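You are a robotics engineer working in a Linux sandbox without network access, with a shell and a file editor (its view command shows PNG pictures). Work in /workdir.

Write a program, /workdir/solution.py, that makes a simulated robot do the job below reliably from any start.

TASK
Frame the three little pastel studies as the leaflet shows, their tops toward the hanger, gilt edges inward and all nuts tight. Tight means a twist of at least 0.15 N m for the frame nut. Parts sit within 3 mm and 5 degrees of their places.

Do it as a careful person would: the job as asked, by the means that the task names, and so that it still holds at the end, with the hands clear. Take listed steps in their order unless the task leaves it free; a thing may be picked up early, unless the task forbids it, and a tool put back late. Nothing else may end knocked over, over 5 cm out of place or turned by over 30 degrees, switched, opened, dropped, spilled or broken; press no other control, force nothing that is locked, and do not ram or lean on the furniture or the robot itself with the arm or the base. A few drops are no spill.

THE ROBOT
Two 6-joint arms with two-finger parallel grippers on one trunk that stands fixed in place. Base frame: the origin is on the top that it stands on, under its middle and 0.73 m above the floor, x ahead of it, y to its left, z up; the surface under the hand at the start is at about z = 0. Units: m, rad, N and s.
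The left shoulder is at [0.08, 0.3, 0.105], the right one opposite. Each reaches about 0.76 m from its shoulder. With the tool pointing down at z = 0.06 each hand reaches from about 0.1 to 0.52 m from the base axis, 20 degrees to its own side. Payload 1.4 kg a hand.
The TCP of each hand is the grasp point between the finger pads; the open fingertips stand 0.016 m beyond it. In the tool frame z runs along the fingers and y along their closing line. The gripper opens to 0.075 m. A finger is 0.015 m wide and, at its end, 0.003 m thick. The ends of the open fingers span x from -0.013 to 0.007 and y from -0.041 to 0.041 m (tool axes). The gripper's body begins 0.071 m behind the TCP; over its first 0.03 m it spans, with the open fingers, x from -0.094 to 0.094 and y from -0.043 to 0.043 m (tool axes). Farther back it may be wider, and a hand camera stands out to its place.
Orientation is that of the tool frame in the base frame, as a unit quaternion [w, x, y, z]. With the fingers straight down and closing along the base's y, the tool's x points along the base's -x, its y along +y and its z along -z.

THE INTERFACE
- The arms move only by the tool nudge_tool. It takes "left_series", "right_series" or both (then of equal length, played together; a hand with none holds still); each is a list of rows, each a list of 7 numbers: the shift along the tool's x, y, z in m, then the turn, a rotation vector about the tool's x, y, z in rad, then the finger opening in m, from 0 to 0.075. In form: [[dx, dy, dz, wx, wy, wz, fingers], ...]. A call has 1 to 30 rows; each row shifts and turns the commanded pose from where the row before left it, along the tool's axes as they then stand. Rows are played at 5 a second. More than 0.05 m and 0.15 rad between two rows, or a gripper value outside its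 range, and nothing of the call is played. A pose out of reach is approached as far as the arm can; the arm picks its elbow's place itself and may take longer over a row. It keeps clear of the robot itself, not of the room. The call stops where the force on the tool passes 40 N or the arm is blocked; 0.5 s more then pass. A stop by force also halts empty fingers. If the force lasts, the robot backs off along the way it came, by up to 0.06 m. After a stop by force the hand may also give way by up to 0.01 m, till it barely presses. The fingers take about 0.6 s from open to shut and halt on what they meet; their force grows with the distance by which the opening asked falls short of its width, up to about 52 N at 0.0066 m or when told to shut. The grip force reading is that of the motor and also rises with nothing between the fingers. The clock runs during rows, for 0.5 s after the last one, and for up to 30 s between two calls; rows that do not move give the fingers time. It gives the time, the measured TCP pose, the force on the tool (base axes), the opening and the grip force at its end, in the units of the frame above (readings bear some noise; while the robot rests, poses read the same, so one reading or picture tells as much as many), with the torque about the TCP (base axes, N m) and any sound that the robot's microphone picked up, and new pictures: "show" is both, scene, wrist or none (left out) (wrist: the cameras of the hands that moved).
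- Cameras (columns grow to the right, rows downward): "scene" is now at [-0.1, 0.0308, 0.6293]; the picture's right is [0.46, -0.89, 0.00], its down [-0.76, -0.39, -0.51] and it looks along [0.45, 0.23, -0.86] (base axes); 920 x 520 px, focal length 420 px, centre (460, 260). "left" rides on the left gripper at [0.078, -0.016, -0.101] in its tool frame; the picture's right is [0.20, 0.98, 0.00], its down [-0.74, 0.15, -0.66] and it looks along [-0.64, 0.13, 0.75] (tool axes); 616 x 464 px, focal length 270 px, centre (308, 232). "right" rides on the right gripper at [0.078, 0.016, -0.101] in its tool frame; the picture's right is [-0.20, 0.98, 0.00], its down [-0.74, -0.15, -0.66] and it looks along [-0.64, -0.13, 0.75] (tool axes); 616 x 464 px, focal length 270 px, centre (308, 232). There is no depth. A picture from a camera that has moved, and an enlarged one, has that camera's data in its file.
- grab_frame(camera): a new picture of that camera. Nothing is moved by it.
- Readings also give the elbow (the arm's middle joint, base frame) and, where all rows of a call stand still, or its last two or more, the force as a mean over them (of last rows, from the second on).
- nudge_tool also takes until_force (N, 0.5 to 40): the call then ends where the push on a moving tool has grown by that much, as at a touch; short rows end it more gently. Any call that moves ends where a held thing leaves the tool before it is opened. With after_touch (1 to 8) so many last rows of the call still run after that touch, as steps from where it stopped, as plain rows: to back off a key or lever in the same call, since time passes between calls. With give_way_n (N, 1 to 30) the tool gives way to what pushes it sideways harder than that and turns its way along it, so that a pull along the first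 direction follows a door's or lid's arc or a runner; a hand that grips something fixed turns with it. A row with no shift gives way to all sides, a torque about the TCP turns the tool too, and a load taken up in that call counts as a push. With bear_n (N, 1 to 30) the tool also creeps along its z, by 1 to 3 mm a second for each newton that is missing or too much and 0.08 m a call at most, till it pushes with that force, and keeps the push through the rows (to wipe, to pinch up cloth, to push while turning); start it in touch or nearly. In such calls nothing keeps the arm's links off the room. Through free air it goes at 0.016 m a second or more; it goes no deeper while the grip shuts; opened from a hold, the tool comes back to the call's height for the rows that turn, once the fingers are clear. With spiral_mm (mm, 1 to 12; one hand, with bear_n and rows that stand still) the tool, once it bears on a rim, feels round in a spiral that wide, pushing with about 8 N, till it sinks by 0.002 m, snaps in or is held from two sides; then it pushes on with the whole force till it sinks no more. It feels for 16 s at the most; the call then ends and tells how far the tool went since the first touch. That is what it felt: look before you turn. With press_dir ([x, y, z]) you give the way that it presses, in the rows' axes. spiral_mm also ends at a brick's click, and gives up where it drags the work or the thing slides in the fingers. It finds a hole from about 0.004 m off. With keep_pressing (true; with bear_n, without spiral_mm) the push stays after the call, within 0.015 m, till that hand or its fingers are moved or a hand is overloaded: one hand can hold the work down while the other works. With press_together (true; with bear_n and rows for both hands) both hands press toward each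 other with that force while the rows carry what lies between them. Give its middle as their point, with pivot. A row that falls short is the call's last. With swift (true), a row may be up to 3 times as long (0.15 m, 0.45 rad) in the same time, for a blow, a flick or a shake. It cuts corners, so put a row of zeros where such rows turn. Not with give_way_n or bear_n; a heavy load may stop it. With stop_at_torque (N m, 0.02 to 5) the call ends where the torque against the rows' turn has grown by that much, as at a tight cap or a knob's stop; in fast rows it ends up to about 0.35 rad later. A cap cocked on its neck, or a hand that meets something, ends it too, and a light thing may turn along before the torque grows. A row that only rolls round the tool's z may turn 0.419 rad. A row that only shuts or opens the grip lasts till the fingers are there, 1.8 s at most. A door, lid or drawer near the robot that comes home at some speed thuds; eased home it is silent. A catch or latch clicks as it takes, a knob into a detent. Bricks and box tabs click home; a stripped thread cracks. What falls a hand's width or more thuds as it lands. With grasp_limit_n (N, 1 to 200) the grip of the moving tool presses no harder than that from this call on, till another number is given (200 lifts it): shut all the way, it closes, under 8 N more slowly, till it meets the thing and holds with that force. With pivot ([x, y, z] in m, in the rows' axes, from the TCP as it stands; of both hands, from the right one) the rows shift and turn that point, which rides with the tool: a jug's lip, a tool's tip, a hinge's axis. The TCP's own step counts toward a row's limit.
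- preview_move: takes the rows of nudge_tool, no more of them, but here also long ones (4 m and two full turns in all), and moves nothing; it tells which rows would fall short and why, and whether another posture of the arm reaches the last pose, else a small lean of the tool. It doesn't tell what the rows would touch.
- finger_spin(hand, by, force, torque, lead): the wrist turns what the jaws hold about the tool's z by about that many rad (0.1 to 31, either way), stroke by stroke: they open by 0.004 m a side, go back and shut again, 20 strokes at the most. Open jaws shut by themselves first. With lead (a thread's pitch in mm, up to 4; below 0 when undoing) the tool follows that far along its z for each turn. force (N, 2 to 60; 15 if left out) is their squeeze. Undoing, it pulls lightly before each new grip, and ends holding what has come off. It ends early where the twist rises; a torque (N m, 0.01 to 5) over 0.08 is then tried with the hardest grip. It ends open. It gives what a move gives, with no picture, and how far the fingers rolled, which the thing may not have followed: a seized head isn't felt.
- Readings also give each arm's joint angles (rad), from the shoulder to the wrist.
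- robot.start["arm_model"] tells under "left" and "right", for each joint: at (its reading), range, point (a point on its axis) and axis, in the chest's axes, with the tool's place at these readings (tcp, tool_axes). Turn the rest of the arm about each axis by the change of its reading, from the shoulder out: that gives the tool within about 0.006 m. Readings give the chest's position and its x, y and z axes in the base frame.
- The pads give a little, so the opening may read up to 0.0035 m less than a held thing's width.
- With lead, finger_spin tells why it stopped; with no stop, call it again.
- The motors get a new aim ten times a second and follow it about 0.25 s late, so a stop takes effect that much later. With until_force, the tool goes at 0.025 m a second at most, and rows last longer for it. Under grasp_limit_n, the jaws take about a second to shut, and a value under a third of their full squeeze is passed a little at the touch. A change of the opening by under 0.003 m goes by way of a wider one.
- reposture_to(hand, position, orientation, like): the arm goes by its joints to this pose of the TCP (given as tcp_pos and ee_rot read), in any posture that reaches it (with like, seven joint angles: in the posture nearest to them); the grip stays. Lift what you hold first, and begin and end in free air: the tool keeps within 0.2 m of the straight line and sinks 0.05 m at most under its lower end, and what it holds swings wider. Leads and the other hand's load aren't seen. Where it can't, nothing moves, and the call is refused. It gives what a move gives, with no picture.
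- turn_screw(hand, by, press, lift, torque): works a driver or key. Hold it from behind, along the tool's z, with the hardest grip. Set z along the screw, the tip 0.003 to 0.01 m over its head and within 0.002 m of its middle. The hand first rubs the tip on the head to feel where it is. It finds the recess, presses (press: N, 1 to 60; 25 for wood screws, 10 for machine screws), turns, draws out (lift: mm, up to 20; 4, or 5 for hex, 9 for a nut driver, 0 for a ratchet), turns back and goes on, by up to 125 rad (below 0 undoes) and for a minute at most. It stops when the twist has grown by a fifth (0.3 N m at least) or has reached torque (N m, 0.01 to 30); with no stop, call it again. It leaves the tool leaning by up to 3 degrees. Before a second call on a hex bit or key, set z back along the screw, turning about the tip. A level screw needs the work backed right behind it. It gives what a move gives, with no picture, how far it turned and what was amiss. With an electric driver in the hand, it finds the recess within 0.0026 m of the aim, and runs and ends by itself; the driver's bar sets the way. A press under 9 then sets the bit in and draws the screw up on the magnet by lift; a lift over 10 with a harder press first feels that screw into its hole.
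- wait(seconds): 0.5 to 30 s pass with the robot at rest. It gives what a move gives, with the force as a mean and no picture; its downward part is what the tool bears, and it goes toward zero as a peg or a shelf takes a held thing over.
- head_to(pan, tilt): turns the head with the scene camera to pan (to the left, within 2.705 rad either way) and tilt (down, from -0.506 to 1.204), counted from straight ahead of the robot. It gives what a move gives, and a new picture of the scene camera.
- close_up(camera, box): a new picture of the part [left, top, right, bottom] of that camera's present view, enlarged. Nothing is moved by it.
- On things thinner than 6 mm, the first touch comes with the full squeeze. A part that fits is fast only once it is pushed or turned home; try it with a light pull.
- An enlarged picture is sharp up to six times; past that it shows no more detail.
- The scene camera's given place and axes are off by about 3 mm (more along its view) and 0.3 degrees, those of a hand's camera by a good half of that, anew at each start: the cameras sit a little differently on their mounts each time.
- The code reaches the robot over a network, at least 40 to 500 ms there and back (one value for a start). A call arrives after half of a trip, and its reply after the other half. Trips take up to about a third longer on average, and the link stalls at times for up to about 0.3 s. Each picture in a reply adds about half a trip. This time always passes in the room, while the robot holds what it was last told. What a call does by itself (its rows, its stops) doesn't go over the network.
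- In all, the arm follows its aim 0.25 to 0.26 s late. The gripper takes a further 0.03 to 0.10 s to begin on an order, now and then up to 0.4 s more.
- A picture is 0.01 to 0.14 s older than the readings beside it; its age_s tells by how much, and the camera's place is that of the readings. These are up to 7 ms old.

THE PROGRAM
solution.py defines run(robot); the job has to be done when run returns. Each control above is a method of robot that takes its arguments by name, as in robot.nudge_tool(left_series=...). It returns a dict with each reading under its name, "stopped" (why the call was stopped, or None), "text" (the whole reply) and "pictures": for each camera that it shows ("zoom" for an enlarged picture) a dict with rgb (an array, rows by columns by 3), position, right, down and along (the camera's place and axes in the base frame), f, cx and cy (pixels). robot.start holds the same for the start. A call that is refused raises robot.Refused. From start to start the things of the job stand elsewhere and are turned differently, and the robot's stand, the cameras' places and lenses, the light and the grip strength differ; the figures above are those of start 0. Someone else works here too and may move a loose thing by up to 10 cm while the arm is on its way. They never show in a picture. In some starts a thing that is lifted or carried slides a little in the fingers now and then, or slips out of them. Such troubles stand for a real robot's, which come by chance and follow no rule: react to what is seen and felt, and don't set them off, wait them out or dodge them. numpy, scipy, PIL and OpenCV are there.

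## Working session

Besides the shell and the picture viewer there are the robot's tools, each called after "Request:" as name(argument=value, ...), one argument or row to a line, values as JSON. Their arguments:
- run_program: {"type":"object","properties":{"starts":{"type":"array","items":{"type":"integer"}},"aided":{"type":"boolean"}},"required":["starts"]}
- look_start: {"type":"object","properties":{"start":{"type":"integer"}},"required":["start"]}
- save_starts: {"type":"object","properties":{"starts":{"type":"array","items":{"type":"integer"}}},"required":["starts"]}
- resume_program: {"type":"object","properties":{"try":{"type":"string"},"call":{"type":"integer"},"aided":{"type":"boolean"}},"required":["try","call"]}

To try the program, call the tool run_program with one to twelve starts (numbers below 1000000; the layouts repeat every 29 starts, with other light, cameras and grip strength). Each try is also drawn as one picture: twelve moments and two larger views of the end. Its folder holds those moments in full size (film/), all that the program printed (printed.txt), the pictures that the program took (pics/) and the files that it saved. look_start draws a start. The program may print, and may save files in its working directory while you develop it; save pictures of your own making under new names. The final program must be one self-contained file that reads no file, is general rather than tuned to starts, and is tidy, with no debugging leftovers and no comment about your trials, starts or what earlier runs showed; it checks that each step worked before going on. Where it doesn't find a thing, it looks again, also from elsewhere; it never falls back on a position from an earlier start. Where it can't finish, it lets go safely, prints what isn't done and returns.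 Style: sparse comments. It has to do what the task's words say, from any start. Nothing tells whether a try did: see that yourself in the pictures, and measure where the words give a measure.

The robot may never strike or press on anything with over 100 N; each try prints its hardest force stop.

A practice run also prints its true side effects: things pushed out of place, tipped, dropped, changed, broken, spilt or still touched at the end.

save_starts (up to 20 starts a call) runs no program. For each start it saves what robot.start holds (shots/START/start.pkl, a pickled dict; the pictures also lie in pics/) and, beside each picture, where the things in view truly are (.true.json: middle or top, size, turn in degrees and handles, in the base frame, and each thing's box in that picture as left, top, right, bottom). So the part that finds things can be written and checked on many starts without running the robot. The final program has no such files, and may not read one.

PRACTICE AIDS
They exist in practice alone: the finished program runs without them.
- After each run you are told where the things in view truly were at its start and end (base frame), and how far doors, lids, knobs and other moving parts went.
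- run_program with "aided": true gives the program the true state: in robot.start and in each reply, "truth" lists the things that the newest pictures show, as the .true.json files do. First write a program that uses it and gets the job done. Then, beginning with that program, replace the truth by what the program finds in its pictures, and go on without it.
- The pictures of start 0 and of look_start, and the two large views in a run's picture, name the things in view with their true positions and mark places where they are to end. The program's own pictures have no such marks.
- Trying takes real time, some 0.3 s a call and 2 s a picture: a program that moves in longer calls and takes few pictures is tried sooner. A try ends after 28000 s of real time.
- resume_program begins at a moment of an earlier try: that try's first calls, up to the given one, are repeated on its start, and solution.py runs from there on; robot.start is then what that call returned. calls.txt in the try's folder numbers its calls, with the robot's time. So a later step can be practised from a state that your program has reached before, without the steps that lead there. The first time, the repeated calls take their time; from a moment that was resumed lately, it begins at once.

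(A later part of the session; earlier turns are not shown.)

```bash
cd /workdir; grep -n "CHECKPOINT\|^PLAN\|^TROUBLE\|SEATED" runs/049_start4/log.txt | cut -c1-180 | tail -52 | head -34
```

```text
564:SEATED? short spacer [[-0.4, 0.7, -0.1], [-0.4, 0.7, -0.0]] 1.03 134
566:CHECKPOINT 298 step t=0 pics 121 cpu 44 wall 649
580:PLAN shift [513.4 165.4 9.0 | yaw 1.19 lean 0.02] [509.0 186.4 9.0 | yaw 50.71 lean 0.02] long spacer [-0.4 67.7 12.0 | yaw 179.94 lean 0.00] [-23.3 0.0 20.8 | yaw 180.00 lean 
624:CHECKPOINT 325 step t=0 pics 136 cpu 54 wall 737
626:PLAN place short spacer 0.829176193272062 [16.8 -0.0 21.0 | yaw 180.00 lean 160.00] [125.0 0.0 12.0 | yaw 90.00 lean 0.00]
683:SEATED? short spacer [[0.1, 0.4, 0.2], [0.1, 0.4, 0.6]] 0.94 118
685:CHECKPOINT 354 step t=0 pics 149 cpu 57 wall 816
687:PLAN place glazing 1.6509000869445507 [-0.3 75.7 5.8 | yaw 142.58 lean 122.61] [0.0 -0.2 34.7 | yaw 0.00 lean 4.00]
783:SEATED? glazing [[1.1, 0.4, 0.2], [1.0, 0.4, 0.4], [1.1, 0.5, 0.1], [1.0, 0.5, 0.3]] 0.85 116
785:CHECKPOINT 396 step t=0 pics 162 cpu 62 wall 992
787:PLAN place long moulding 0.6427887846445495 [15.9 0.0 20.2 | yaw 0.00 lean 165.00] [0.0 68.0 33.0 | yaw 180.00 lean 0.00]
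855:SEATED? long moulding [[0.8, 0.4, -0.1], [0.8, 0.5, 0.1]] 0.89 202
857:CHECKPOINT 429 step t=0 pics 175 cpu 66 wall 1134
865:PLAN place long moulding 1.6014041224790019 [-18.3 0.0 19.2 | yaw 180.00 lean 150.00] [0.0 -68.0 33.0 | yaw 0.00 lean 0.00]
932:SEATED? long moulding [[0.7, 0.6, 1.1], [0.7, 0.8, 4.5]] 0.84 199
957:SEATED? long moulding [[0.2, -0.2, -0.7], [0.2, -0.1, -1.1]] 1.01 448
959:CHECKPOINT 475 step t=0 pics 191 cpu 72 wall 1358
970:PLAN place short moulding 0.1206734798414834 [-0.9 0.0 20.5 | yaw 0.00 lean 175.00] [-125.0 0.0 33.0 | yaw -90.00 lean 0.00]
1041:SEATED? short moulding [[1.9, 0.5, -0.3], [0.7, 0.5, 1.0]] 0.81 253
1043:CHECKPOINT 507 step t=0 pics 204 cpu 76 wall 1480
1057:PLAN shift [507.2 185.6 9.0 | yaw 48.20 lean 0.01] [373.5 186.7 9.0 | yaw 19.82 lean 0.01] short moulding [-124.3 0.3 33.0 | yaw -90.24 lean 0.00] [-44.1 0.0 20.5 | yaw 0.00 l
1125:TROUBLE the back did not follow
1137:CHECKPOINT 536 trouble t=0 pics 221 cpu 86 wall 1654
1143:PLAN place short moulding 3.052076401775541 [30.1 0.0 20.0 | yaw 0.00 lean 160.00] [125.0 0.0 33.0 | yaw 90.00 lean 0.00]
1153:TROUBLE the arm stopped: out of reach
1168:CHECKPOINT 546 trouble t=856 pics 226 cpu 88 wall 1688
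1173:PLAN fetch short moulding [165.1 248.1 9.0 | yaw -88.76 lean 0.00] [205.5 247.8 9.0 | yaw -102.02 lean 0.00] [60.2 0.0 20.2 | yaw 0.00 lean 165.00]
1204:CHECKPOINT 567 step t=0 pics 237 cpu 93 wall 1751
1212:PLAN place short moulding 0.5911975136580904 [1.7 -0.0 20.8 | yaw 180.00 lean 170.00] [125.0 0.0 33.0 | yaw 90.00 lean 0.00]
1275:SEATED? short moulding [[-0.3, 0.5, 0.1], [0.6, 0.5, 0.8]] 0.90 288
1277:CHECKPOINT 597 step t=0 pics 250 cpu 96 wall 1844
1290:PLAN place nut 0.0 [0.0 0.0 21.5 | yaw 0.00 lean 180.00] [-125.0 -68.0 47.0 | yaw -120.00 lean 0.00]
1309:TROUBLE lost sight of the frame
1324:CHECKPOINT 611 trouble t=0 pics 257 cpu 99 wall 1883
```

```bash
cd /workdir; sed -n '970,1125p' runs/049_start4/log.txt | grep -v "^ fit\|polish\|^      nut\|^      hand" | cut -c1-210; sed -n '1143,1153p' runs/049_start4/log.txt | cut -c1-400
```

```text
PLAN place short moulding 0.1206734798414834 [-0.9 0.0 20.5 | yaw 0.00 lean 175.00] [-125.0 0.0 33.0 | yaw -90.00 lean 0.00]
      short moulding moved [0.2 0.1 0.0 | -0.00 0.00 -0.13] sd [0.1 0.1 0.0 | 0.00 0.00 0.07] [220.2 249.3 9.0 | yaw -88.81 lean 0.00]
      short moulding moved [0.0 0.0 0.0 | -0.00 0.00 -0.00] sd [0.1 0.1 0.0 | 0.00 0.00 0.06] [220.2 249.3 9.0 | yaw -88.81 lean 0.00]
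around short moulding [-0.7 0.6 -1.3 | 0.26 0.34 -0.07]
grip short moulding 0.027 [-0.3 -0.3 -1.4 | 0.36 0.17 -0.12]
      short moulding moved [-1.0 -0.0 0.1 | -0.02 -0.00 -0.29] sd [0.1 0.1 0.1 | 0.09 0.10 0.09] [219.2 249.3 9.1 | yaw -89.09 lean 0.02]
      short moulding moved [-0.0 0.0 0.0 | -0.00 -0.00 -0.00] sd [0.1 0.1 0.0 | 0.00 0.00 0.08] [219.2 249.3 9.1 | yaw -89.10 lean 0.02]
      back moved [0.3 -0.0 -0.0 | 0.00 0.00 0.04] sd [0.1 0.1 0.0 | 0.00 0.00 0.05] [506.9 185.6 9.0 | yaw 48.37 lean 0.01]
      short moulding moved [-0.3 0.1 0.4 | -0.01 0.15 0.11] sd [0.1 0.1 0.2 | 0.19 0.19 0.08] [422.9 93.9 75.4 | yaw -41.83 lean 0.07]
      back moved [0.0 -0.0 -0.0 | 0.00 0.00 -0.03] sd [0.1 0.1 0.0 | 0.00 0.00 0.06] [506.9 185.6 9.0 | yaw 48.34 lean 0.01]
      short moulding moved [-0.1 0.1 0.2 | -0.04 -0.00 0.10] sd [0.2 0.1 0.2 | 0.20 0.19 0.09] [424.1 92.5 66.0 | yaw -41.57 lean 0.39]
      short moulding moved [-0.2 0.1 0.3 | -0.04 0.01 0.11] sd [0.2 0.1 0.2 | 0.22 0.22 0.09] [424.1 92.5 66.1 | yaw -41.56 lean 0.37]
slip? [0.2 -0.0 -0.3 | 0.03 -0.01 -0.11] 0.8298377837349231 0.8315016431766693 1.2972731249767595
lined up [[0.3, 0.2, 0.7], [0.4, 0.3, 1.4]]
   read [[0.6, 0.1, -5.8], [0.7, 0.3, -5.6]]
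      back moved [0.2 0.1 -0.0 | 0.00 -0.00 -0.04] sd [0.1 0.1 0.0 | 0.00 0.00 0.06] [507.1 185.6 9.0 | yaw 48.30 lean 0.01]
      short moulding moved [-0.1 0.1 0.1 | 0.00 0.03 0.10] sd [0.1 0.1 0.2 | 0.20 0.20 0.09] [424.3 92.4 55.9 | yaw -41.60 lean 0.32]
      short moulding moved [-0.2 0.2 0.2 | 0.02 0.08 0.11] sd [0.2 0.1 0.2 | 0.23 0.23 0.09] [424.3 92.4 56.1 | yaw -41.58 lean 0.31]
slip? [0.2 -0.0 -0.3 | 0.03 0.07 -0.12] 0.7541146089966939 0.7525228323115829 1.3325691951788863
   seen [[0.4, 0.0, -6.0], [0.5, 0.2, -6.1]]
  truth [('ort moulding', [0.422, 0.086, 0.062], -42.0, 0), ('ort moulding', [0.163, 0.242, 0.016], -89.0, 0)]
down [[-0.7, 0.5, 1.6], [-1.2, -0.0, 2.0]] [-8.5  6.2 -2.2]
down [[-0.2, 0.8, 1.2], [-0.6, 0.3, 2.1]] [ 1.3 -1.1  3.2]
down [[-0.4, 0.8, 1.0], [-0.8, 0.3, 2.0]] [-0.5 -0.2  1.9]
      back moved [-0.2 0.0 -0.0 | 0.00 0.00 0.01] sd [0.1 0.1 0.0 | 0.00 0.00 0.07] [506.8 185.7 9.0 | yaw 48.31 lean 0.01]
      short moulding moved [0.1 1.0 0.6 | -0.04 -0.28 -0.32] sd [0.2 0.1 0.3 | 0.24 0.24 0.11] [423.8 93.3 42.6 | yaw -42.01 lean 0.29]
      short moulding moved [1.1 0.8 -1.1 | 1.42 -1.41 -0.16] sd [0.2 0.1 0.2 | 0.58 0.59 0.11] [424.2 93.6 42.4 | yaw -42.16 lean 2.49]
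      guess [-0.3, 1.0] 0.81 254
      short moulding moved [0.5 1.3 0.4 | 1.27 -1.79 -0.39] sd [0.2 0.1 0.2 | 0.58 0.59 0.11] [424.2 93.6 42.4 | yaw -42.08 lean 2.21]
      guess [-0.2, 1.0] 0.80 253
      short moulding moved [0.5 1.3 -1.6 | 2.38 -0.55 -0.36] sd [0.2 0.1 0.2 | 0.58 0.59 0.11] [424.2 93.6 42.4 | yaw -42.08 lean 2.21]
      guess [-0.2, 1.0] 0.80 254
      short moulding moved [0.4 1.3 -1.6 | 0.12 -2.96 -0.40] sd [0.2 0.1 0.2 | 0.58 0.59 0.11] [424.1 93.6 42.4 | yaw -42.06 lean 2.13]
      guess [-0.1, 0.9] 0.80 253
      short moulding moved [0.4 1.3 -3.6 | 1.22 -1.73 -0.38] sd [0.2 0.1 0.2 | 0.59 0.59 0.11] [424.1 93.6 42.4 | yaw -42.07 lean 2.13]
      guess [-0.1, 1.0] 0.80 253
SEATED? short moulding [[1.9, 0.5, -0.3], [0.7, 0.5, 1.0]] 0.81 253
  truth [('ort moulding', [0.421, 0.086, 0.05], -42.0, 0), ('ort moulding', [0.163, 0.242, 0.016], -89.0, 0)]
CHECKPOINT 507 step t=0 pics 204 cpu 76 wall 1480
PLAN shift [507.2 185.6 9.0 | yaw 48.20 lean 0.01] [373.5 186.7 9.0 | yaw 19.82 lean 0.01] short moulding [-124.3 0.3 33.0 | yaw -90.24 lean 0.00] [-44.1 0.0 20.5 | yaw 0.00 lean 175.00]
      back moved [-0.2 0.1 0.0 | 0.00 0.00 0.08] sd [0.1 0.1 0.0 | 0.00 0.00 0.07] [506.9 185.8 9.0 | yaw 48.28 lean 0.01]
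around short moulding [-0.1 0.4 0.0 | -0.05 -0.20 -0.10]
grip short moulding 0.027 [-0.4 0.4 -0.2 | 0.07 0.00 0.02]
sliding back [506.9 185.8 9.0 | yaw 48.28 lean 0.00] left [-133.4 1.0 0.0 | 0.00 -0.01 -28.46] [ 0.7 -0.7  1.3] [0.05 0.09 0.06] 0.027
      back moved [1.2 4.3 0.0 | 0.00 0.00 0.38] sd [0.1 0.1 0.0 | 0.00 0.00 0.08] [490.6 189.4 9.0 | yaw 42.62 lean 0.00]
sliding back [490.6 189.4 9.0 | yaw 42.62 lean 0.00] left [-117.1 -2.7 0.0 | -0.00 -0.01 -22.79] [ 2.  -0.2  1.6] [0.12 0.09 0.15] 0.027
      back moved [-2.7 0.6 -0.0 | 0.00 0.00 0.03] sd [0.1 0.1 0.0 | 0.00 0.00 0.07] [471.2 191.2 9.0 | yaw 36.98 lean 0.00]
      back moved [-0.0 -0.0 -0.0 | 0.00 0.00 0.00] sd [0.1 0.1 0.0 | 0.00 0.00 0.04] [471.2 191.2 9.0 | yaw 36.98 lean 0.00]
sliding back [471.2 191.2 9.0 | yaw 36.98 lean 0.00] left [-97.7 -4.5 0.0 | -0.00 -0.01 -17.16] [ 6.7 -1.9  3.2] [0.15 0.23 0.18] 0.027
      back moved [-2.9 1.4 -0.0 | 0.00 0.00 0.15] sd [0.2 0.2 0.0 | 0.00 0.00 0.07] [451.4 192.0 9.0 | yaw 32.44 lean 0.00]
      back moved [-0.0 -0.0 0.0 | 0.00 -0.00 0.01] sd [0.1 0.1 0.0 | 0.00 0.00 0.05] [451.3 192.0 9.0 | yaw 32.45 lean 0.00]
sliding back [451.4 192.0 9.0 | yaw 32.44 lean 0.00] left [-77.8 -5.3 0.0 | -0.00 -0.01 -12.62] [3.3 0.4 0.9] [0.06 0.05 0.22] 0.027
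      back moved [-2.6 0.8 0.0 | 0.00 0.00 0.08] sd [0.2 0.1 0.0 | 0.00 0.00 0.07] [432.3 191.6 9.0 | yaw 28.24 lean 0.00]
      back moved [0.1 0.0 -0.0 | 0.00 0.00 -0.02] sd [0.1 0.1 0.0 | 0.00 0.00 0.05] [432.4 191.6 9.0 | yaw 28.23 lean 0.00]
sliding back [432.3 191.6 9.0 | yaw 28.24 lean 0.00] left [-58.8 -4.9 0.0 | -0.00 -0.01 -8.42] [ 6.5 -1.1  1.8] [0.05 0.02 0.16] 0.027
      back moved [-2.6 3.9 -0.0 | 0.00 0.00 -0.02] sd [0.2 0.2 0.0 | 0.00 0.00 0.11] [413.6 185.4 9.0 | yaw 23.32 lean 0.00]
      back moved [-0.0 -0.0 -0.0 | 0.00 0.00 0.01] sd [0.1 0.1 0.0 | 0.00 0.00 0.05] [413.5 185.4 9.0 | yaw 23.33 lean 0.00]
sliding back [413.6 185.4 9.0 | yaw 23.32 lean 0.00] left [-40.0 1.3 0.0 | -0.00 -0.01 -3.49] [ 5.  -1.1  2.4] [ 0.08  0.22 -0.03] 0.027
      back moved [1.9 -1.3 -0.0 | 0.00 -0.00 0.17] sd [0.2 0.2 0.0 | 0.00 0.00 0.08] [394.4 175.1 9.0 | yaw 19.69 lean 0.00]
      back moved [-4.5 10.9 -0.0 | 0.00 0.00 3.42] sd [0.1 0.1 0.0 | 0.00 0.00 0.05] [389.9 185.9 9.0 | yaw 23.12 lean 0.00]
sliding back [394.4 175.1 9.0 | yaw 19.69 lean 0.00] left [-20.9 11.6 0.0 | -0.00 -0.01 0.13] [ 5.8 -5.   2.8] [0.07 0.13 0.01] 0.027
      back moved [-1.6 2.4 -0.0 | 0.00 0.00 -0.04] sd [0.2 0.1 0.0 | 0.00 0.00 0.07] [388.1 176.0 9.0 | yaw 19.07 lean 0.00]
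      back moved [-3.5 12.4 -0.0 | 0.00 0.00 4.22] sd [0.1 0.1 0.0 | 0.00 0.00 0.04] [384.7 188.4 9.0 | yaw 23.29 lean 0.00]
TROUBLE the back did not follow
PLAN place short moulding 3.052076401775541 [30.1 0.0 20.0 | yaw 0.00 lean 160.00] [125.0 0.0 33.0 | yaw 90.00 lean 0.00]
 fit#545 look reach 19 bbac:0.97/38 lspa:0.00/15 lmou:0.97/61 lmou:0.97/82 smou:0.24/78 smou:0.72/103 bbir:0.82/28 ppea:0.96/22 nnut:1.00/31
      hand moved [-0.5 -2.5 -1.8 | 0.03 -0.03 1.94] sd [0.1 0.2 0.3 | 0.07 0.09 0.06] [150.0 212.4 45.2 | yaw -85.81 lean 160.43]
 fit#545 look reach 6 bbac:0.96/38 lspa:0.00/15 lmou:0.97/61 lmou:0.97/82 smou:0.27/78 smou:0.68/115 bbir:0.84/28 ppea:0.98/22 nnut:1.00/31
      hand moved [0.4 0.0 0.0 | -0.07 0.06 0.01] sd [0.2 0.2 0.3 | 0.07 0.08 0.08] [150.3 212.5 45.2 | yaw -85.43 lean 160.50]
      short moulding moved [0.5 0.1 0.0 | 0.00 0.00 0.10] sd [0.2 0.3 0.0 | 0.00 0.00 0.15] [165.6 248.2 9.0 | yaw -88.66 lean 0.00]
 fit#545 refit reach 16 smou:0.68/115
      short moulding moved [0.0 -0.0 0.0 | 0.00 0.00 0.00] sd [0.1 0.2 0.0 | 0.00 0.00 0.14] [165.6 248.2 9.0 | yaw -88.65 lean 0.00]
polish short moulding 0.68/0.34 -> 0.68/0.34 [0.0 -0.0 0.0 | 0.00 0.00 0.00]
   #546 nudge_tool stopped= None left hand out of reach, approached as far as the arm can: row 2 (row 2: the arm would meet the robot's body; short by 0.007 m and 0.0 rad)
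TROUBLE the arm stopped: out of reach
```

```bash
cd /workdir; sed -n '1057,1125p' runs/049_start4/log.txt | grep "hand moved\|^ fit.*look reach [0-9] \|^ fit.*look reach 1[0-9] .*hhil" | cut -c1-200 | head -40; ls runs/049_start4/pics/ | grep png | awk -F_ '$1>=535 && $1<=600' | tr '\n' ' '; ls runs/049_start4/f5[0-3]* | tr '\n' ' '
```

```text
      hand moved [-0.4 -0.1 1.5 | 0.20 0.10 -0.27] sd [0.1 0.1 0.3 | 0.07 0.08 0.05] [387.7 124.4 92.6 | yaw -25.30 lean 175.91]
 fit#511 look reach 8 bbac:0.92/142 lspa:0.00/22 lmou:0.96/224 lmou:0.98/118 smou:0.73/216 sspa:1.00/40 hhil:0.88/50 bbir:0.85/41 ppea:0.90/47 nnut:0.94/13 rres:0.89/10
      hand moved [-0.1 -0.0 0.0 | -0.00 0.01 0.06] sd [0.2 0.2 0.3 | 0.07 0.08 0.08] [387.5 124.4 92.7 | yaw -25.34 lean 175.91]
      hand moved [1.6 -0.7 0.3 | -0.09 -0.34 -0.11] sd [0.2 0.2 0.3 | 0.08 0.08 0.06] [366.4 134.6 63.0 | yaw -17.71 lean 172.10]
 fit#518 look reach 19 bbac:0.89/119 lspa:0.00/22 lmou:0.95/189 lmou:0.98/112 smou:0.56/160 sspa:1.00/33 hhil:1.00/48 bbir:0.83/42 ppea:0.85/12 nnut:0.85/9 rres:0.81/14
      hand moved [1.6 3.3 -0.2 | 0.02 -0.06 0.45] sd [0.2 0.2 0.3 | 0.08 0.07 0.08] [368.0 137.9 62.8 | yaw -16.57 lean 172.06]
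      hand moved [1.2 0.1 1.1 | 0.25 0.23 0.04] sd [0.2 0.1 0.3 | 0.08 0.07 0.05] [345.1 151.5 64.9 | yaw 1.59 lean 169.65]
 fit#521 look reach 19 bbac:0.75/107 lspa:0.00/22 lmou:0.96/194 lmou:0.96/112 smou:0.62/162 sspa:1.00/36 hhil:0.95/48 bbir:0.80/43 ppea:0.93/12 nnut:1.00/30 nnut:0.87/13 rres:0.85/22
      hand moved [-2.5 0.6 -0.2 | -0.02 -0.05 -0.01] sd [0.2 0.2 0.3 | 0.08 0.06 0.07] [342.7 152.1 64.7 | yaw 1.64 lean 169.60]
      hand moved [2.5 0.0 0.5 | 0.17 0.04 -0.05] sd [0.2 0.2 0.3 | 0.08 0.06 0.05] [322.3 162.3 65.8 | yaw 11.15 lean 166.56]
 fit#524 look reach 19 bbac:0.73/107 lspa:0.02/22 lmou:0.88/182 lmou:0.98/121 smou:0.53/161 sspa:1.00/40 hhil:0.96/44 bbir:0.82/40 ppea:0.92/9 nnut:1.00/29 nnut:0.76/13 nnut:0.83/13 rres:0.88/16
      hand moved [-2.3 1.2 -0.4 | -0.08 -0.07 0.03] sd [0.3 0.2 0.3 | 0.08 0.06 0.07] [319.9 163.5 65.4 | yaw 10.82 lean 166.47]
      hand moved [0.1 -0.1 1.7 | 0.21 0.08 -0.06] sd [0.3 0.2 0.3 | 0.07 0.06 0.05] [298.6 172.5 68.2 | yaw 16.16 lean 163.20]
 fit#527 look reach 19 bbac:0.52/108 lspa:0.02/23 lmou:0.94/183 lmou:0.93/136 smou:0.45/155 sspa:0.97/47 hhil:1.00/36 bbir:0.89/42 ppea:0.82/9 nnut:0.73/14 nnut:0.86/13 rres:0.90/15
      hand moved [-0.8 0.5 -1.3 | -0.17 -0.20 0.01] sd [0.3 0.2 0.3 | 0.07 0.06 0.07] [297.8 173.0 66.9 | yaw 15.70 lean 162.94]
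      hand moved [1.8 -2.1 -0.3 | 0.02 -0.20 -3.86] sd [0.1 0.2 0.2 | 0.07 0.04 0.06] [278.5 173.7 68.6 | yaw 11.15 lean 158.38]
 fit#530 look reach 19 bbac:0.73/101 lspa:0.02/25 lmou:0.96/158 lmou:0.80/172 smou:0.33/134 smou:0.23/33 sspa:1.00/40 hhil:1.00/35 bbir:0.89/39 ppea:0.79/11 nnut:0.02/15 rres:0.43/24
      hand moved [-1.1 3.5 -1.0 | -0.17 -0.13 -0.02] sd [0.2 0.2 0.2 | 0.07 0.05 0.11] [277.4 177.2 67.6 | yaw 10.71 lean 158.19]
      hand moved [1.4 -1.7 0.0 | -0.07 -0.17 -3.13] sd [0.1 0.2 0.2 | 0.07 0.04 0.06] [254.2 177.3 69.8 | yaw 5.82 lean 154.03]
 fit#533 look reach 19 bbac:0.53/96 lspa:0.05/28 lmou:0.73/211 lmou:0.59/233 smou:0.34/143 smou:0.13/66 sspa:0.57/88 hhil:1.00/33 bbir:0.88/36 ppea:0.70/15 rres:0.25/27
      hand moved [1.9 -1.1 0.2 | 0.01 0.06 -0.06] sd [0.2 0.3 0.2 | 0.07 0.05 0.09] [256.0 176.2 70.0 | yaw 5.66 lean 154.09]
      hand moved [3.6 -5.3 -0.1 | 0.11 -0.27 -3.59] sd [0.2 0.3 0.2 | 0.07 0.05 0.08] [248.7 175.9 71.2 | yaw 5.31 lean 150.20]
 fit#536 look reach 19 bbac:0.50/98 lspa:0.02/27 lmou:0.74/215 lmou:0.50/289 smou:0.31/145 smou:0.19/70 sspa:0.47/103 hhil:0.90/38 bbir:0.89/33 ppea:0.60/18 rres:0.24/26
      hand moved [0.2 2.6 -0.6 | -0.17 0.01 -0.34] sd [0.2 0.3 0.2 | 0.07 0.05 0.09] [248.9 178.4 70.6 | yaw 4.45 lean 150.10]
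537_left.png 538_zoom.png 544_left.png 545_zoom.png 548_left.png 549_zoom.png 555_left.png 556_zoom.png 557_zoom.png 559_left.png 560_zoom.png 566_left.png 567_zoom.png 569_left.png 570_zoom.png 572_left.png 573_zoom.png 576_left.png 577_zoom.png 579_left.png 580_zoom.png 582_left.png 583_zoom.png 585_left.png 586_zoom.png 590_zoom.png 591_zoom.png 592_zoom.png 594_left.png 595_zoom.png 599_zoom.png 600_zoom.png runs/049_start4/f500_0.jpg runs/049_start4/f500_1.jpg runs/049_start4/f507_0.jpg runs/049_start4/f507_1.jpg runs/049_start4/f508_0.jpg runs/049_start4/f530_0.jpg runs/049_start4/f530_1.jpg runs/049_start4/f533_0.jpg runs/049_start4/f533_1.jpg runs/049_start4/f536_0.jpg runs/049_start4/f536_1.jpg 
```

```bash
cd /workdir; for s in 29 46; do echo == $s; grep -n "CHECKPOINT\|^PLAN\|^TROUBLE\|SEATED\|TIGHT" runs/049_start$s/log.txt | awk '/PLAN place nut/{p=1} p' | cut -c1-170 | head -48; done
```

```text
== 29
1114:PLAN place nut 0.0 [0.0 0.0 21.5 | yaw 0.00 lean 180.00] [-125.0 68.0 47.0 | yaw -20.00 lean 0.00]
1183:SEATED? nut [[-0.0, -0.2, 4.5]] 0.90 48
1185:CHECKPOINT 548 step t=0 pics 232 cpu 82 wall 1438
1197:PLAN tighten [-125.0 68.0 47.0 | yaw 0.00 lean 0.00] 25
1230:TIGHT True 6.202777777777778
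1231:CHECKPOINT 623 step t=806 pics 239 cpu 85 wall 1878
1243:PLAN shift [500.8 168.0 9.0 | yaw 45.87 lean 0.00] [318.4 187.6 9.0 | yaw 50.32 lean 0.00] long moulding [0.7 68.2 33.0 | yaw -179.94 lean 0.00] [41.7 -0.0 20.5 | ya
1293:CHECKPOINT 653 step t=0 pics 256 cpu 92 wall 2019
1299:PLAN place nut 0.0 [0.0 0.0 21.5 | yaw 0.00 lean 180.00] [-125.0 -68.0 47.0 | yaw 40.00 lean 0.00]
1371:SEATED? nut [[0.2, -0.6, 3.9]] 0.85 45
1373:CHECKPOINT 689 step t=0 pics 273 cpu 98 wall 2116
1384:PLAN tighten [-125.0 -68.0 47.0 | yaw 0.00 lean 0.00] 25
1417:TIGHT True 6.16388888888889
1418:CHECKPOINT 765 step t=1013 pics 280 cpu 101 wall 2804
1429:PLAN rake [687.2 225.3 9.0 | yaw -0.00 lean 0.00] [699.1 224.9 35.0 | yaw 83.21 lean 134.00] [-69.5, 8.3, -0.0]
1452:CHECKPOINT 783 step t=0 pics 287 cpu 102 wall 2849
1463:PLAN fetch nut [628.6 231.4 9.0 | yaw 0.04 lean 0.00] [511.7 211.1 9.0 | yaw 0.04 lean 0.00] [-2.0 0.0 22.2 | yaw 0.00 lean 150.00]
1491:CHECKPOINT 803 step t=0 pics 296 cpu 105 wall 2892
1499:PLAN place nut 0.040156250000000004 [-0.2 -0.3 21.7 | yaw -120.00 lean 175.00] [125.0 68.0 47.0 | yaw 20.00 lean 0.00]
1575:SEATED? nut [[0.1, -0.2, 4.8]] 0.89 41
1577:CHECKPOINT 845 step t=0 pics 315 cpu 110 wall 2975
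1581:PLAN tighten [125.0 68.0 47.0 | yaw 0.00 lean 0.00] 25
1591:TROUBLE the nut is not on its stud
1603:CHECKPOINT 870 trouble t=1147 pics 318 cpu 111 wall 3086
1611:PLAN place nut 0.0 [0.0 0.0 21.5 | yaw 0.00 lean 180.00] [125.0 68.0 47.0 | yaw 0.00 lean 0.00]
1642:TROUBLE lost sight of the frame
1659:CHECKPOINT 896 trouble t=0 pics 329 cpu 114 wall 3139
1667:PLAN place nut 0.0 [0.0 0.0 21.5 | yaw 0.00 lean 180.00] [125.0 68.0 47.0 | yaw -60.00 lean 0.00]
1686:TROUBLE lost sight of the frame
1701:CHECKPOINT 927 trouble t=0 pics 338 cpu 117 wall 3214
1709:PLAN place nut 0.0 [0.0 0.0 21.5 | yaw 0.00 lean 180.00] [125.0 68.0 47.0 | yaw -100.00 lean 0.00]
1749:TROUBLE lost sight of the frame
1765:CHECKPOINT 966 trouble t=0 pics 351 cpu 121 wall 3376
1770:PLAN place nut 0.0 [0.0 0.0 21.5 | yaw 0.00 lean 180.00] [125.0 68.0 47.0 | yaw 60.00 lean 0.00]
1792:TROUBLE lost sight of the frame
1807:CHECKPOINT 996 trouble t=0 pics 360 cpu 123 wall 3504
1812:PLAN place nut 0.0 [0.0 0.0 21.5 | yaw 0.00 lean 180.00] [125.0 68.0 47.0 | yaw -40.00 lean 0.00]
1831:TROUBLE lost sight of the frame
1846:CHECKPOINT 1025 trouble t=0 pics 369 cpu 126 wall 3613
1851:PLAN place nut 0.00024808283868548147 [0.0 0.0 21.5 | yaw 0.00 lean 180.00] [125.0 68.0 47.0 | yaw 20.00 lean 0.00]
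1870:TROUBLE lost sight of the frame
1885:CHECKPOINT 1054 trouble t=0 pics 378 cpu 128 wall 3719
== 46
1324:PLAN place nut 0.0 [0.0 0.0 21.5 | yaw 0.00 lean 180.00] [-125.0 68.0 47.0 | yaw -60.00 lean 0.00]
1338:TROUBLE the arm stopped: stopped in row 9 (left hand): the held thing left the tool; the commanded pose is now the measured one
1351:CHECKPOINT 634 trouble t=859 pics 263 cpu 113 wall 1828
1357:PLAN place nut 0.0 [0.0 0.0 21.5 | yaw 0.00 lean 180.00] [-125.0 68.0 47.0 | yaw -120.00 lean 0.00]
1368:TROUBLE missed the nut
1383:CHECKPOINT 646 trouble t=881 pics 268 cpu 118 wall 1856
1390:PLAN place nut 0.0005991153022789278 [0.0 0.0 21.5 | yaw 0.00 lean 180.00] [-125.0 68.0 47.0 | yaw 180.00 lean 0.00]
1406:TROUBLE no free way
1423:CHECKPOINT 661 trouble t=900 pics 275 cpu 120 wall 1888
1433:PLAN place nut 0.013384981019329736 [0.0 0.0 21.5 | yaw 0.00 lean 180.00] [-125.0 68.0 47.0 | yaw 100.00 lean 0.00]
1442:TROUBLE the nut is not where it was
1460:CHECKPOINT 671 trouble t=0 pics 280 cpu 125 wall 1917
1467:PLAN place nut 0.0 [0.0 0.0 21.5 | yaw 0.00 lean 180.00] [-125.0 68.0 47.0 | yaw -40.00 lean 0.00]
1476:TROUBLE the nut is not where it was
1494:CHECKPOINT 679 trouble t=0 pics 285 cpu 126 wall 1939
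1501:PLAN place nut 1.107053400694914e-05 [0.0 0.0 21.5 | yaw 0.00 lean 180.00] [-125.0 68.0 47.0 | yaw 0.00 lean 0.00]
1510:TROUBLE the nut is not where it was
1528:CHECKPOINT 687 trouble t=0 pics 290 cpu 128 wall 1958
1535:PLAN place nut 0.0 [0.0 0.0 21.5 | yaw 0.00 lean 180.00] [-125.0 68.0 47.0 | yaw -20.00 lean 0.00]
1601:SEATED? nut [[-0.0, -0.2, 4.8]] 0.91 36
1603:CHECKPOINT 725 step t=0 pics 309 cpu 133 wall 2064
1621:PLAN tighten [-125.0 68.0 47.0 | yaw 0.00 lean 0.00] 25
1654:TIGHT True 6.222222222222223
1655:CHECKPOINT 801 step t=1143 pics 316 cpu 136 wall 2499
1661:PLAN rake [667.6 216.8 26.9 | yaw 0.17 lean 2.71] [679.3 214.2 52.9 | yaw -97.77 lean 134.00] [-69.4, 9.5, -0.0]
1696:TROUBLE the nut is not where it was
1711:CHECKPOINT 812 trouble t=0 pics 321 cpu 139 wall 2521
1717:PLAN rake [667.7 216.8 26.9 | yaw 0.15 lean 2.71] [679.3 214.2 52.9 | yaw -97.77 lean 134.00] [-69.4, 9.5, -0.0]
1752:TROUBLE the nut is not where it was
1767:CHECKPOINT 827 trouble t=0 pics 328 cpu 141 wall 2555
1773:PLAN rake [667.7 216.8 26.9 | yaw 0.17 lean 2.71] [679.3 214.3 52.9 | yaw -97.77 lean 134.00] [-69.4, 9.5, -0.0]
1808:TROUBLE the nut is not where it was
1823:CHECKPOINT 842 trouble t=0 pics 335 cpu 144 wall 2588
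1829:PLAN rake [667.7 216.9 26.9 | yaw 0.18 lean 2.71] [679.3 214.3 52.9 | yaw -97.77 lean 134.00] [-69.4, 9.5, -0.0]
1864:TROUBLE the nut is not where it was
1879:CHECKPOINT 857 trouble t=0 pics 342 cpu 147 wall 2622
1885:PLAN rake [667.7 216.8 26.9 | yaw 0.18 lean 2.71] [679.3 214.2 52.9 | yaw -97.77 lean 134.00] [-69.4, 9.5, -0.0]
1920:TROUBLE the nut is not where it was
1935:CHECKPOINT 872 trouble t=0 pics 349 cpu 150 wall 2653
1941:PLAN rake [667.7 216.8 26.9 | yaw 0.18 lean 2.71] [679.3 214.2 52.9 | yaw -97.77 lean 134.00] [-69.4, 9.5, -0.0]
1976:TROUBLE the nut is not where it was
1991:CHECKPOINT 887 trouble t=0 pics 356 cpu 152 wall 2685
1997:PLAN rake [667.7 216.8 26.9 | yaw 0.20 lean 2.71] [679.3 214.2 52.9 | yaw -97.77 lean 134.00] [-69.4, 9.5, -0.0]
2032:TROUBLE the nut is not where it was
2047:CHECKPOINT 902 trouble t=0 pics 363 cpu 154 wall 2714
```

```bash
cd /workdir; sed -n '1581,1642p' runs/049_start29/log.txt | grep -v "^  File\|^File\|^    \(rai\|self\|ret\|hand\|way\|bench\|(self\)\|Traceback\|^$\|^lib.Tr\|\^\^" | cut -c1-230; echo; sed -n '1197,1230p' runs/049_start29/log.txt | grep stroke | cut -c1-200 | head -3
```

```text
PLAN tighten [125.0 68.0 47.0 | yaw 0.00 lean 0.00] 25
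 fit#849 look reach 21 bbac:0.46/9 lmou:1.00/156 smou:0.71/78 hhil:0.64/32 bbir:0.96/19 nnut:0.82/32
      hand moved [0.4 -1.7 1.9 | -0.09 0.11 -0.11] sd [0.3 0.4 0.7 | 0.26 0.32 0.13] [347.5 328.5 110.0 | yaw -146.33 lean 179.26]
 fit#849 look reach 10 bbac:0.53/141 lmou:0.99/362 lmou:0.99/232 smou:0.80/128 smou:0.84/212 hhil:0.79/101 bbir:0.89/95 ppea:0.98/58 nnut:0.87/40 nnut:0.89/37 nnut:0.93/34
      hand moved [0.2 -0.6 0.9 | 0.43 -0.05 -0.14] sd [0.4 0.5 0.8 | 0.34 0.38 0.15] [347.7 327.9 110.9 | yaw 158.55 lean 179.08]
      back moved [0.0 0.1 -0.0 | -0.00 0.00 0.01] sd [0.0 0.0 0.0 | 0.00 0.00 0.02] [321.0 190.0 9.0 | yaw 49.19 lean 0.03]
stroke 0 24 None [-0.33  0.37 -0.04] [9.9 1.3 2. ] [-0.6 -2.6 -0.8 | -1.11 -0.18 0.65] [321.0 190.0 9.0 | yaw 49.19 lean 0.03]
stroke 1 24 None [0.11 0.04 0.07] [ 6.  -1.2  1.7] [-1.1 -2.0 -1.4 | -1.00 -0.47 1.05] [321.0 190.0 9.0 | yaw 49.19 lean 0.03]
stroke 2 24 None [0.11 0.04 0.13] [-2.6 -2.6  0.1] [-2.1 -2.1 -0.8 | -0.88 -0.07 0.76] [321.0 190.0 9.0 | yaw 49.19 lean 0.03]
stroke 3 24 None [-0.21  0.29  0.08] [ 8.8 -0.7  2.4] [-2.7 -2.0 -0.9 | -0.81 0.10 1.05] [321.0 190.0 9.0 | yaw 49.19 lean 0.03]
TROUBLE the nut is not on its stud
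CHECKPOINT 870 trouble t=1147 pics 318 cpu 111 wall 3086
 fit#875 strays reach 4 bbac:0.31/206 lmou:0.26/337 lmou:0.36/383 smou:0.06/171 smou:0.09/186 hhil:0.53/132 bbir:0.68/149 ppea:0.61/94 nnut:0.21/35 nnut:0.20/27 nnut:0.10/60 nnut:1.00/26 rres:0.85/84
      back moved [3.6 0.4 0.0 | 0.00 -0.00 1.08] sd [0.1 0.1 0.0 | 0.00 0.00 0.05] [324.7 190.4 9.0 | yaw 50.27 lean 0.03]
      nut moved [-0.6 -0.2 -0.0 | 0.00 -0.00 -0.00] sd [0.6 0.5 0.0 | 0.00 0.00 0.70] [351.7 329.8 59.4 | yaw 50.27 lean 0.03]
      nut moved [0.1 0.1 0.0 | -0.00 0.00 0.00] sd [0.3 0.2 0.0 | 0.00 0.00 0.70] [747.1 226.7 9.0 | yaw -0.05 lean 0.00]
 fit#875 refit reach 16 bbac:0.87/130 lmou:0.99/332 lmou:0.99/384 smou:0.84/157 smou:0.93/184 hhil:0.84/135 bbir:0.88/149 ppea:0.99/91 nnut:0.98/34 nnut:0.89/27 nnut:0.92/60
      back moved [-0.4 -9.9 -0.0 | -0.00 0.00 -1.84] sd [0.0 0.0 0.0 | 0.00 0.00 0.02] [320.6 180.1 9.0 | yaw 47.36 lean 0.03]
polish back 0.32/4.91 -> 0.94/4.64 [-0.4 -9.9 -0.0 | -0.00 0.00 -1.84]
PLAN place nut 0.0 [0.0 0.0 21.5 | yaw 0.00 lean 180.00] [125.0 68.0 47.0 | yaw 0.00 lean 0.00]
 fit#878 look reach 21 bbac:0.37/10 lmou:1.00/159 smou:0.60/79 hhil:0.71/26 bbir:1.00/19 nnut:0.83/30
      hand moved [-0.3 0.8 2.0 | 0.28 -0.71 0.13] sd [0.3 0.5 0.7 | 0.27 0.34 0.13] [353.5 317.3 114.9 | yaw 133.43 lean 179.39]
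 fit#878 look reach 5 bbac:0.79/33 lmou:0.93/244 lmou:0.77/47 smou:0.76/232 hhil:0.66/105 bbir:1.00/35 nnut:0.92/52
      hand moved [-0.2 0.1 -0.2 | -0.10 -0.15 -0.04] sd [0.4 0.6 0.9 | 0.36 0.41 0.15] [353.4 317.4 114.7 | yaw 144.79 lean 179.22]
      nut moved [0.3 -0.2 -0.0 | 0.00 0.00 -0.02] sd [0.2 0.2 0.0 | 0.00 0.00 1.00] [355.6 317.9 59.4 | yaw 47.34 lean 0.03]
around nut [-0.3 -0.7 0.3 | -0.45 0.02 0.07]
grip nut 0.0216 [0.7 -0.4 0.1 | -0.28 -0.17 -0.04]
 fit#885 look reach 22 bbac:0.43/10 lmou:1.00/130 smou:0.66/74 hhil:0.61/34 bbir:1.00/20 nnut:0.73/22
      hand moved [1.2 0.0 -1.0 | -0.33 0.20 -0.00] sd [0.2 0.3 0.6 | 0.27 0.31 0.16] [357.5 317.5 80.1 | yaw 64.14 lean 179.37]
 fit#885 look reach 4 bbac:0.79/33 lmou:0.92/214 lmou:0.96/47 smou:0.75/220 hhil:0.64/113 bbir:1.00/37 nnut:0.75/22
      hand moved [-0.1 0.6 -1.2 | -0.36 0.61 0.31] sd [0.3 0.3 0.7 | 0.33 0.37 0.17] [357.4 318.1 78.9 | yaw 5.52 lean 178.81]
      nut moved [0.7 0.0 -0.0 | 0.00 0.00 -0.00] sd [0.3 0.3 0.2 | 0.10 0.10 1.00] [356.3 317.9 59.4 | yaw 47.34 lean 0.03]
 fit#885 refit reach 16 nnut:0.76/27
      nut moved [-0.1 0.2 -0.0 | 0.00 0.00 0.05] sd [0.3 0.2 0.0 | 0.00 0.00 2.50] [356.2 318.1 59.4 | yaw 47.39 lean 0.03]
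polish nut 0.75/0.22 -> 0.76/0.27 [0.1 0.2 -0.0 | -0.00 0.00 0.05]
 fit#889 look reach 21 bbac:0.37/11 lmou:1.00/135 smou:0.69/77 hhil:0.54/34 bbir:0.99/19
      hand moved [8.3 0.1 -9.8 | -1.13 -1.84 -2.41] sd [0.3 0.3 0.7 | 0.28 0.34 0.17] [358.9 316.8 82.4 | yaw 10.68 lean 177.49]
 fit#889 look reach 6 bbac:0.41/33 lmou:0.76/217 lmou:0.74/50 smou:0.80/220 hhil:0.63/113 bbir:0.59/37 nnut:0.71/29
      hand moved [0.0 6.7 -4.1 | -1.95 0.01 -0.17] sd [0.2 0.2 0.6 | 0.27 0.37 0.16] [359.0 323.5 78.3 | yaw 38.39 lean 175.72]
      back moved [-0.3 5.3 0.0 | 0.00 0.00 -0.84] sd [0.1 0.1 0.0 | 0.00 0.00 0.08] [320.4 185.4 9.0 | yaw 46.52 lean 0.03]
      nut moved [-0.1 -0.1 -0.2 | 0.02 -0.00 0.00] sd [0.2 0.2 0.3 | 0.25 0.25 0.25] [357.5 322.2 58.7 | yaw 44.46 lean 3.18]
 fit#889 refit reach 20 nnut:0.77/28
      nut moved [-0.1 0.1 0.2 | 2.18 0.63 -0.11] sd [0.3 0.6 0.6 | 2.74 0.85 0.33] [351.1 319.3 66.4 | yaw 45.95 lean 2.62]
slip? [-0.1 0.0 -0.2 | 0.01 -2.27 -0.00] 0.7105411392133337 0.7729221548740313 1.0127776012667264
 fit#896 look reach 21 bbac:0.33/11 lmou:0.97/136 smou:0.57/80 hhil:0.70/28 bbir:0.99/20
      hand moved [8.8 0.2 -11.4 | -1.14 -1.18 -3.46] sd [0.3 0.4 0.8 | 0.31 0.36 0.17] [361.1 320.1 86.2 | yaw 76.12 lean 177.78]
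 fit#896 look reach 6 bbac:0.43/50 lmou:0.91/222 lmou:0.75/43 smou:0.43/220 hhil:0.55/114 bbir:0.63/37 nnut:0.64/29
      hand moved [1.0 5.4 -7.7 | -3.00 1.18 3.18] sd [0.3 0.3 0.6 | 0.29 0.36 0.15] [362.1 325.5 78.5 | yaw 52.31 lean 174.66]
      back moved [7.8 0.6 0.0 | 0.00 0.00 1.93] sd [0.1 0.1 0.0 | 0.00 0.00 0.07] [328.1 186.0 9.0 | yaw 48.45 lean 0.03]
      nut moved [-0.0 -0.1 -0.2 | 0.02 -0.00 -0.00] sd [0.2 0.2 0.3 | 0.25 0.25 0.25] [360.9 323.8 58.8 | yaw 46.24 lean 4.29]
TROUBLE lost sight of the frame

stroke 0 24 None [-0.18  0.13  0.06] [-0.1  0.2  1.7] [-1.8 -0.5 1.0 | -0.33 0.53 0.18] [504.1 167.8 9.0 | yaw 47.07 lean 0.00]
stroke 1 24 None [ 0.03 -0.14  0.12] [-2.6  1.3 -0.9] [-1.6 1.0 -1.0 | 0.03 0.55 0.47] [504.1 167.8 9.0 | yaw 47.07 lean 0.00]
stroke 2 24 None [0.15 0.25 0.13] [ 8.6 -4.9  2.8] [-2.5 0.7 -0.8 | 0.06 0.39 0.81] [504.1 167.8 9.0 | yaw 47.07 lean 0.00]
```

```bash
cd /workdir; for s in 049_start29 049_start49 049_start56 049_start12 046_start5; do echo == $s; awk '/^PLAN tighten/{p=1; printf "\n%s %s: ",$3,$4} /^TIGHT|^TROUBLE/{p=0} p&&/back moved/{printf "%s %s %s | ",$3,$4,$9} p&&/^stroke/{if($4!="None")printf "S"}' runs/$s/log.txt; done; sed -n '1384,1417p' runs/049_start29/log.txt | grep stroke | cut -c1-220
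```

```text
== 049_start29

[-125.0 68.0: [-0.2 0.1 0.12] | [-1.3 -0.0 -0.35] | [-1.0 0.1 -0.34] | SS
[-125.0 -68.0: [-0.1 -0.0 -0.04] | [-0.9 0.5 -0.26] | [-0.5 -0.3 -0.11] | SS
[125.0 68.0: [0.0 0.1 0.01] | == 049_start49

[-125.0 -68.0: [-0.1 -0.3 -0.24] | [-0.0 -0.0 -0.00] | [-0.7 0.5 -0.22] | [-0.7 0.9 -0.11] | [0.0 0.0 0.00] | SS
[-125.0 68.0: [0.1 0.0 0.01] | [0.6 -0.5 0.19] | [0.3 -0.3 0.05] | SS
[125.0 68.0: [0.0 -0.0 0.02] | [-0.2 0.4 0.15] | [-0.4 1.4 0.44] | SS
[125.0 -68.0: [-0.0 0.0 -0.02] | [-0.9 0.2 0.09] | [-1.1 -0.3 -0.07] | [-1.3 -0.1 -0.03] | [-0.8 -0.0 0.02] | S[-1.3 0.3 0.13] | S== 049_start56

[-125.0 68.0: [-0.0 0.2 0.03] | [3.2 -1.7 1.09] | [2.3 -2.4 1.13] | SS
[125.0 68.0: [-0.0 -0.0 -0.04] | [-0.1 0.4 0.03] | [0.1 0.6 0.06] | SS
[-125.0 -68.0: [-0.0 -0.1 -0.02] | [0.9 -0.5 0.53] | [1.3 -0.6 0.59] | [1.1 -0.5 0.51] | [1.4 -0.6 0.59] | S[1.3 -0.7 0.49] | S
[125.0 -68.0: [0.0 -0.0 0.00] | [1.0 -0.8 -0.57] | [0.9 -0.5 -0.47] | SS== 049_start12

[-125.0 68.0: [-0.9 1.6 0.44] | [0.1 0.1 -0.16] | [-0.0 0.0 -0.01] | [-0.4 0.4 -0.22] | SS
[-125.0 -68.0: [0.1 -0.1 -0.06] | [0.6 -0.7 0.43] | [0.6 -0.5 0.33] | SS
[125.0 -68.0: [0.1 0.2 0.01] | [-0.0 0.0 0.00] | [1.7 -0.7 -0.68] | [0.0 0.0 -0.00] | [1.0 -0.3 -0.40] | [-0.0 -0.0 -0.00] | SS== 046_start5

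[-125.0 68.0: [-0.2 0.0 -0.13] | [-0.4 -0.1 -0.29] | [-0.1 -0.2 0.02] | SS
[125.0 68.0: [-0.0 -0.0 0.02] | [-2.9 0.7 1.17] | [-2.7 1.3 1.05] | SS
[-125.0 -68.0: [0.0 0.1 0.06] | [-2.2 0.1 -0.71] | [-2.0 0.1 -0.76] | SS
[125.0 -68.0: [-0.0 0.1 0.03] | [-3.3 0.4 1.02] | [-4.0 -0.2 1.02] | SSstroke 0 24 None [ 0.21 -0.01  0.12] [ 4.7 -6.3  4.8] [-0.9 0.2 3.4 | -0.36 0.30 0.83] [323.1 189.7 9.0 | yaw 49.85 lean 0.01]
stroke 1 24 None [0.06 0.   0.09] [ 5.3 -7.5  3. ] [-1.9 -1.3 0.5 | -0.36 0.30 0.83] [323.1 189.7 9.0 | yaw 49.85 lean 0.01]
stroke 2 24 None [0.02 0.   0.13] [ 2.9 -5.2  0.1] [-1.4 -0.9 0.6 | -0.32 0.33 0.78] [323.1 189.7 9.0 | yaw 49.85 lean 0.01]
stroke 3 24 None [-0.08 -0.36  0.13] [ 2.4 -5.8  2.2] [-1.7 -0.3 0.2 | -0.40 0.55 0.72] [323.1 189.7 9.0 | yaw 49.85 lean 0.01]
stroke 4 24 None [-0.21 -0.43  0.11] [ 0.2 -2.5  1.9] [-2.4 -0.8 -0.0 | -0.01 0.70 1.12] [323.1 189.7 9.0 | yaw 49.85 lean 0.01]
stroke 5 24 None [0.16 0.15 0.08] [ 3.5 -6.   3.3] [-1.9 -1.7 0.5 | -0.49 0.49 0.55] [322.2 190.2 9.0 | yaw 49.59 lean 0.01]
stroke 6 24 None [-0.05  0.    0.12] [ 1.1 -3.5  1.4] [-1.4 -0.9 0.5 | -0.24 0.53 0.95] [322.2 190.2 9.0 | yaw 49.59 lean 0.01]
stroke 7 24 None [0.22 0.03 0.06] [ 3.4 -7.9  3.2] [-1.3 -1.7 0.5 | -0.42 0.40 0.43] [322.2 190.2 9.0 | yaw 49.59 lean 0.01]
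stroke 8 24 None [0.02 0.12 0.1 ] [ 3.  -4.6  2.6] [-1.8 -2.4 -0.0 | -0.54 0.46 0.54] [322.2 190.2 9.0 | yaw 49.59 lean 0.01]
stroke 9 24 None [0.14 0.14 0.07] [ 3.7 -5.4  2.9] [-1.6 -2.4 -0.1 | -0.33 0.47 0.72] [322.2 190.2 9.0 | yaw 49.59 lean 0.01]
stroke 10 24 None [-0.2  -0.26  0.11] [-0.7  2.9 -0.3] [-1.0 -2.3 -0.0 | -0.47 0.36 0.54] [321.7 189.9 9.0 | yaw 49.47 lean 0.01]
stroke 11 24 None [-0.05 -0.04  0.09] [ 5.2 -5.6  2.3] [-0.7 -2.0 0.2 | -0.37 0.43 0.89] [321.7 189.9 9.0 | yaw 49.47 lean 0.01]
stroke 12 24 None [ 0.03 -0.1   0.07] [ 1.8 -3.   2.5] [-1.0 -1.1 0.2 | -0.61 0.55 0.77] [321.7 189.9 9.0 | yaw 49.47 lean 0.01]
stroke 13 5 stopped in row 6 (left hand): the torque grew by the amount asked; the commanded pose is now the measured one [ 0.02  0.06 -0.07] [ 0.9 -1.   1.2] [-0.7 -1.7 -0.2 | -0.43 0.45 2.86] [321.7 189.9 9.0 | yaw 49.
stroke 14 0 stopped in row 3 (left hand): the torque grew by the amount asked; the commanded pose is now the measured one [ 0.03 -0.07 -0.07] [ 1.1 -1.6  1.8] [-0.7 -0.5 -0.1 | 0.33 0.01 -1.32] [321.7 189.9 9.0 | yaw 49.
```

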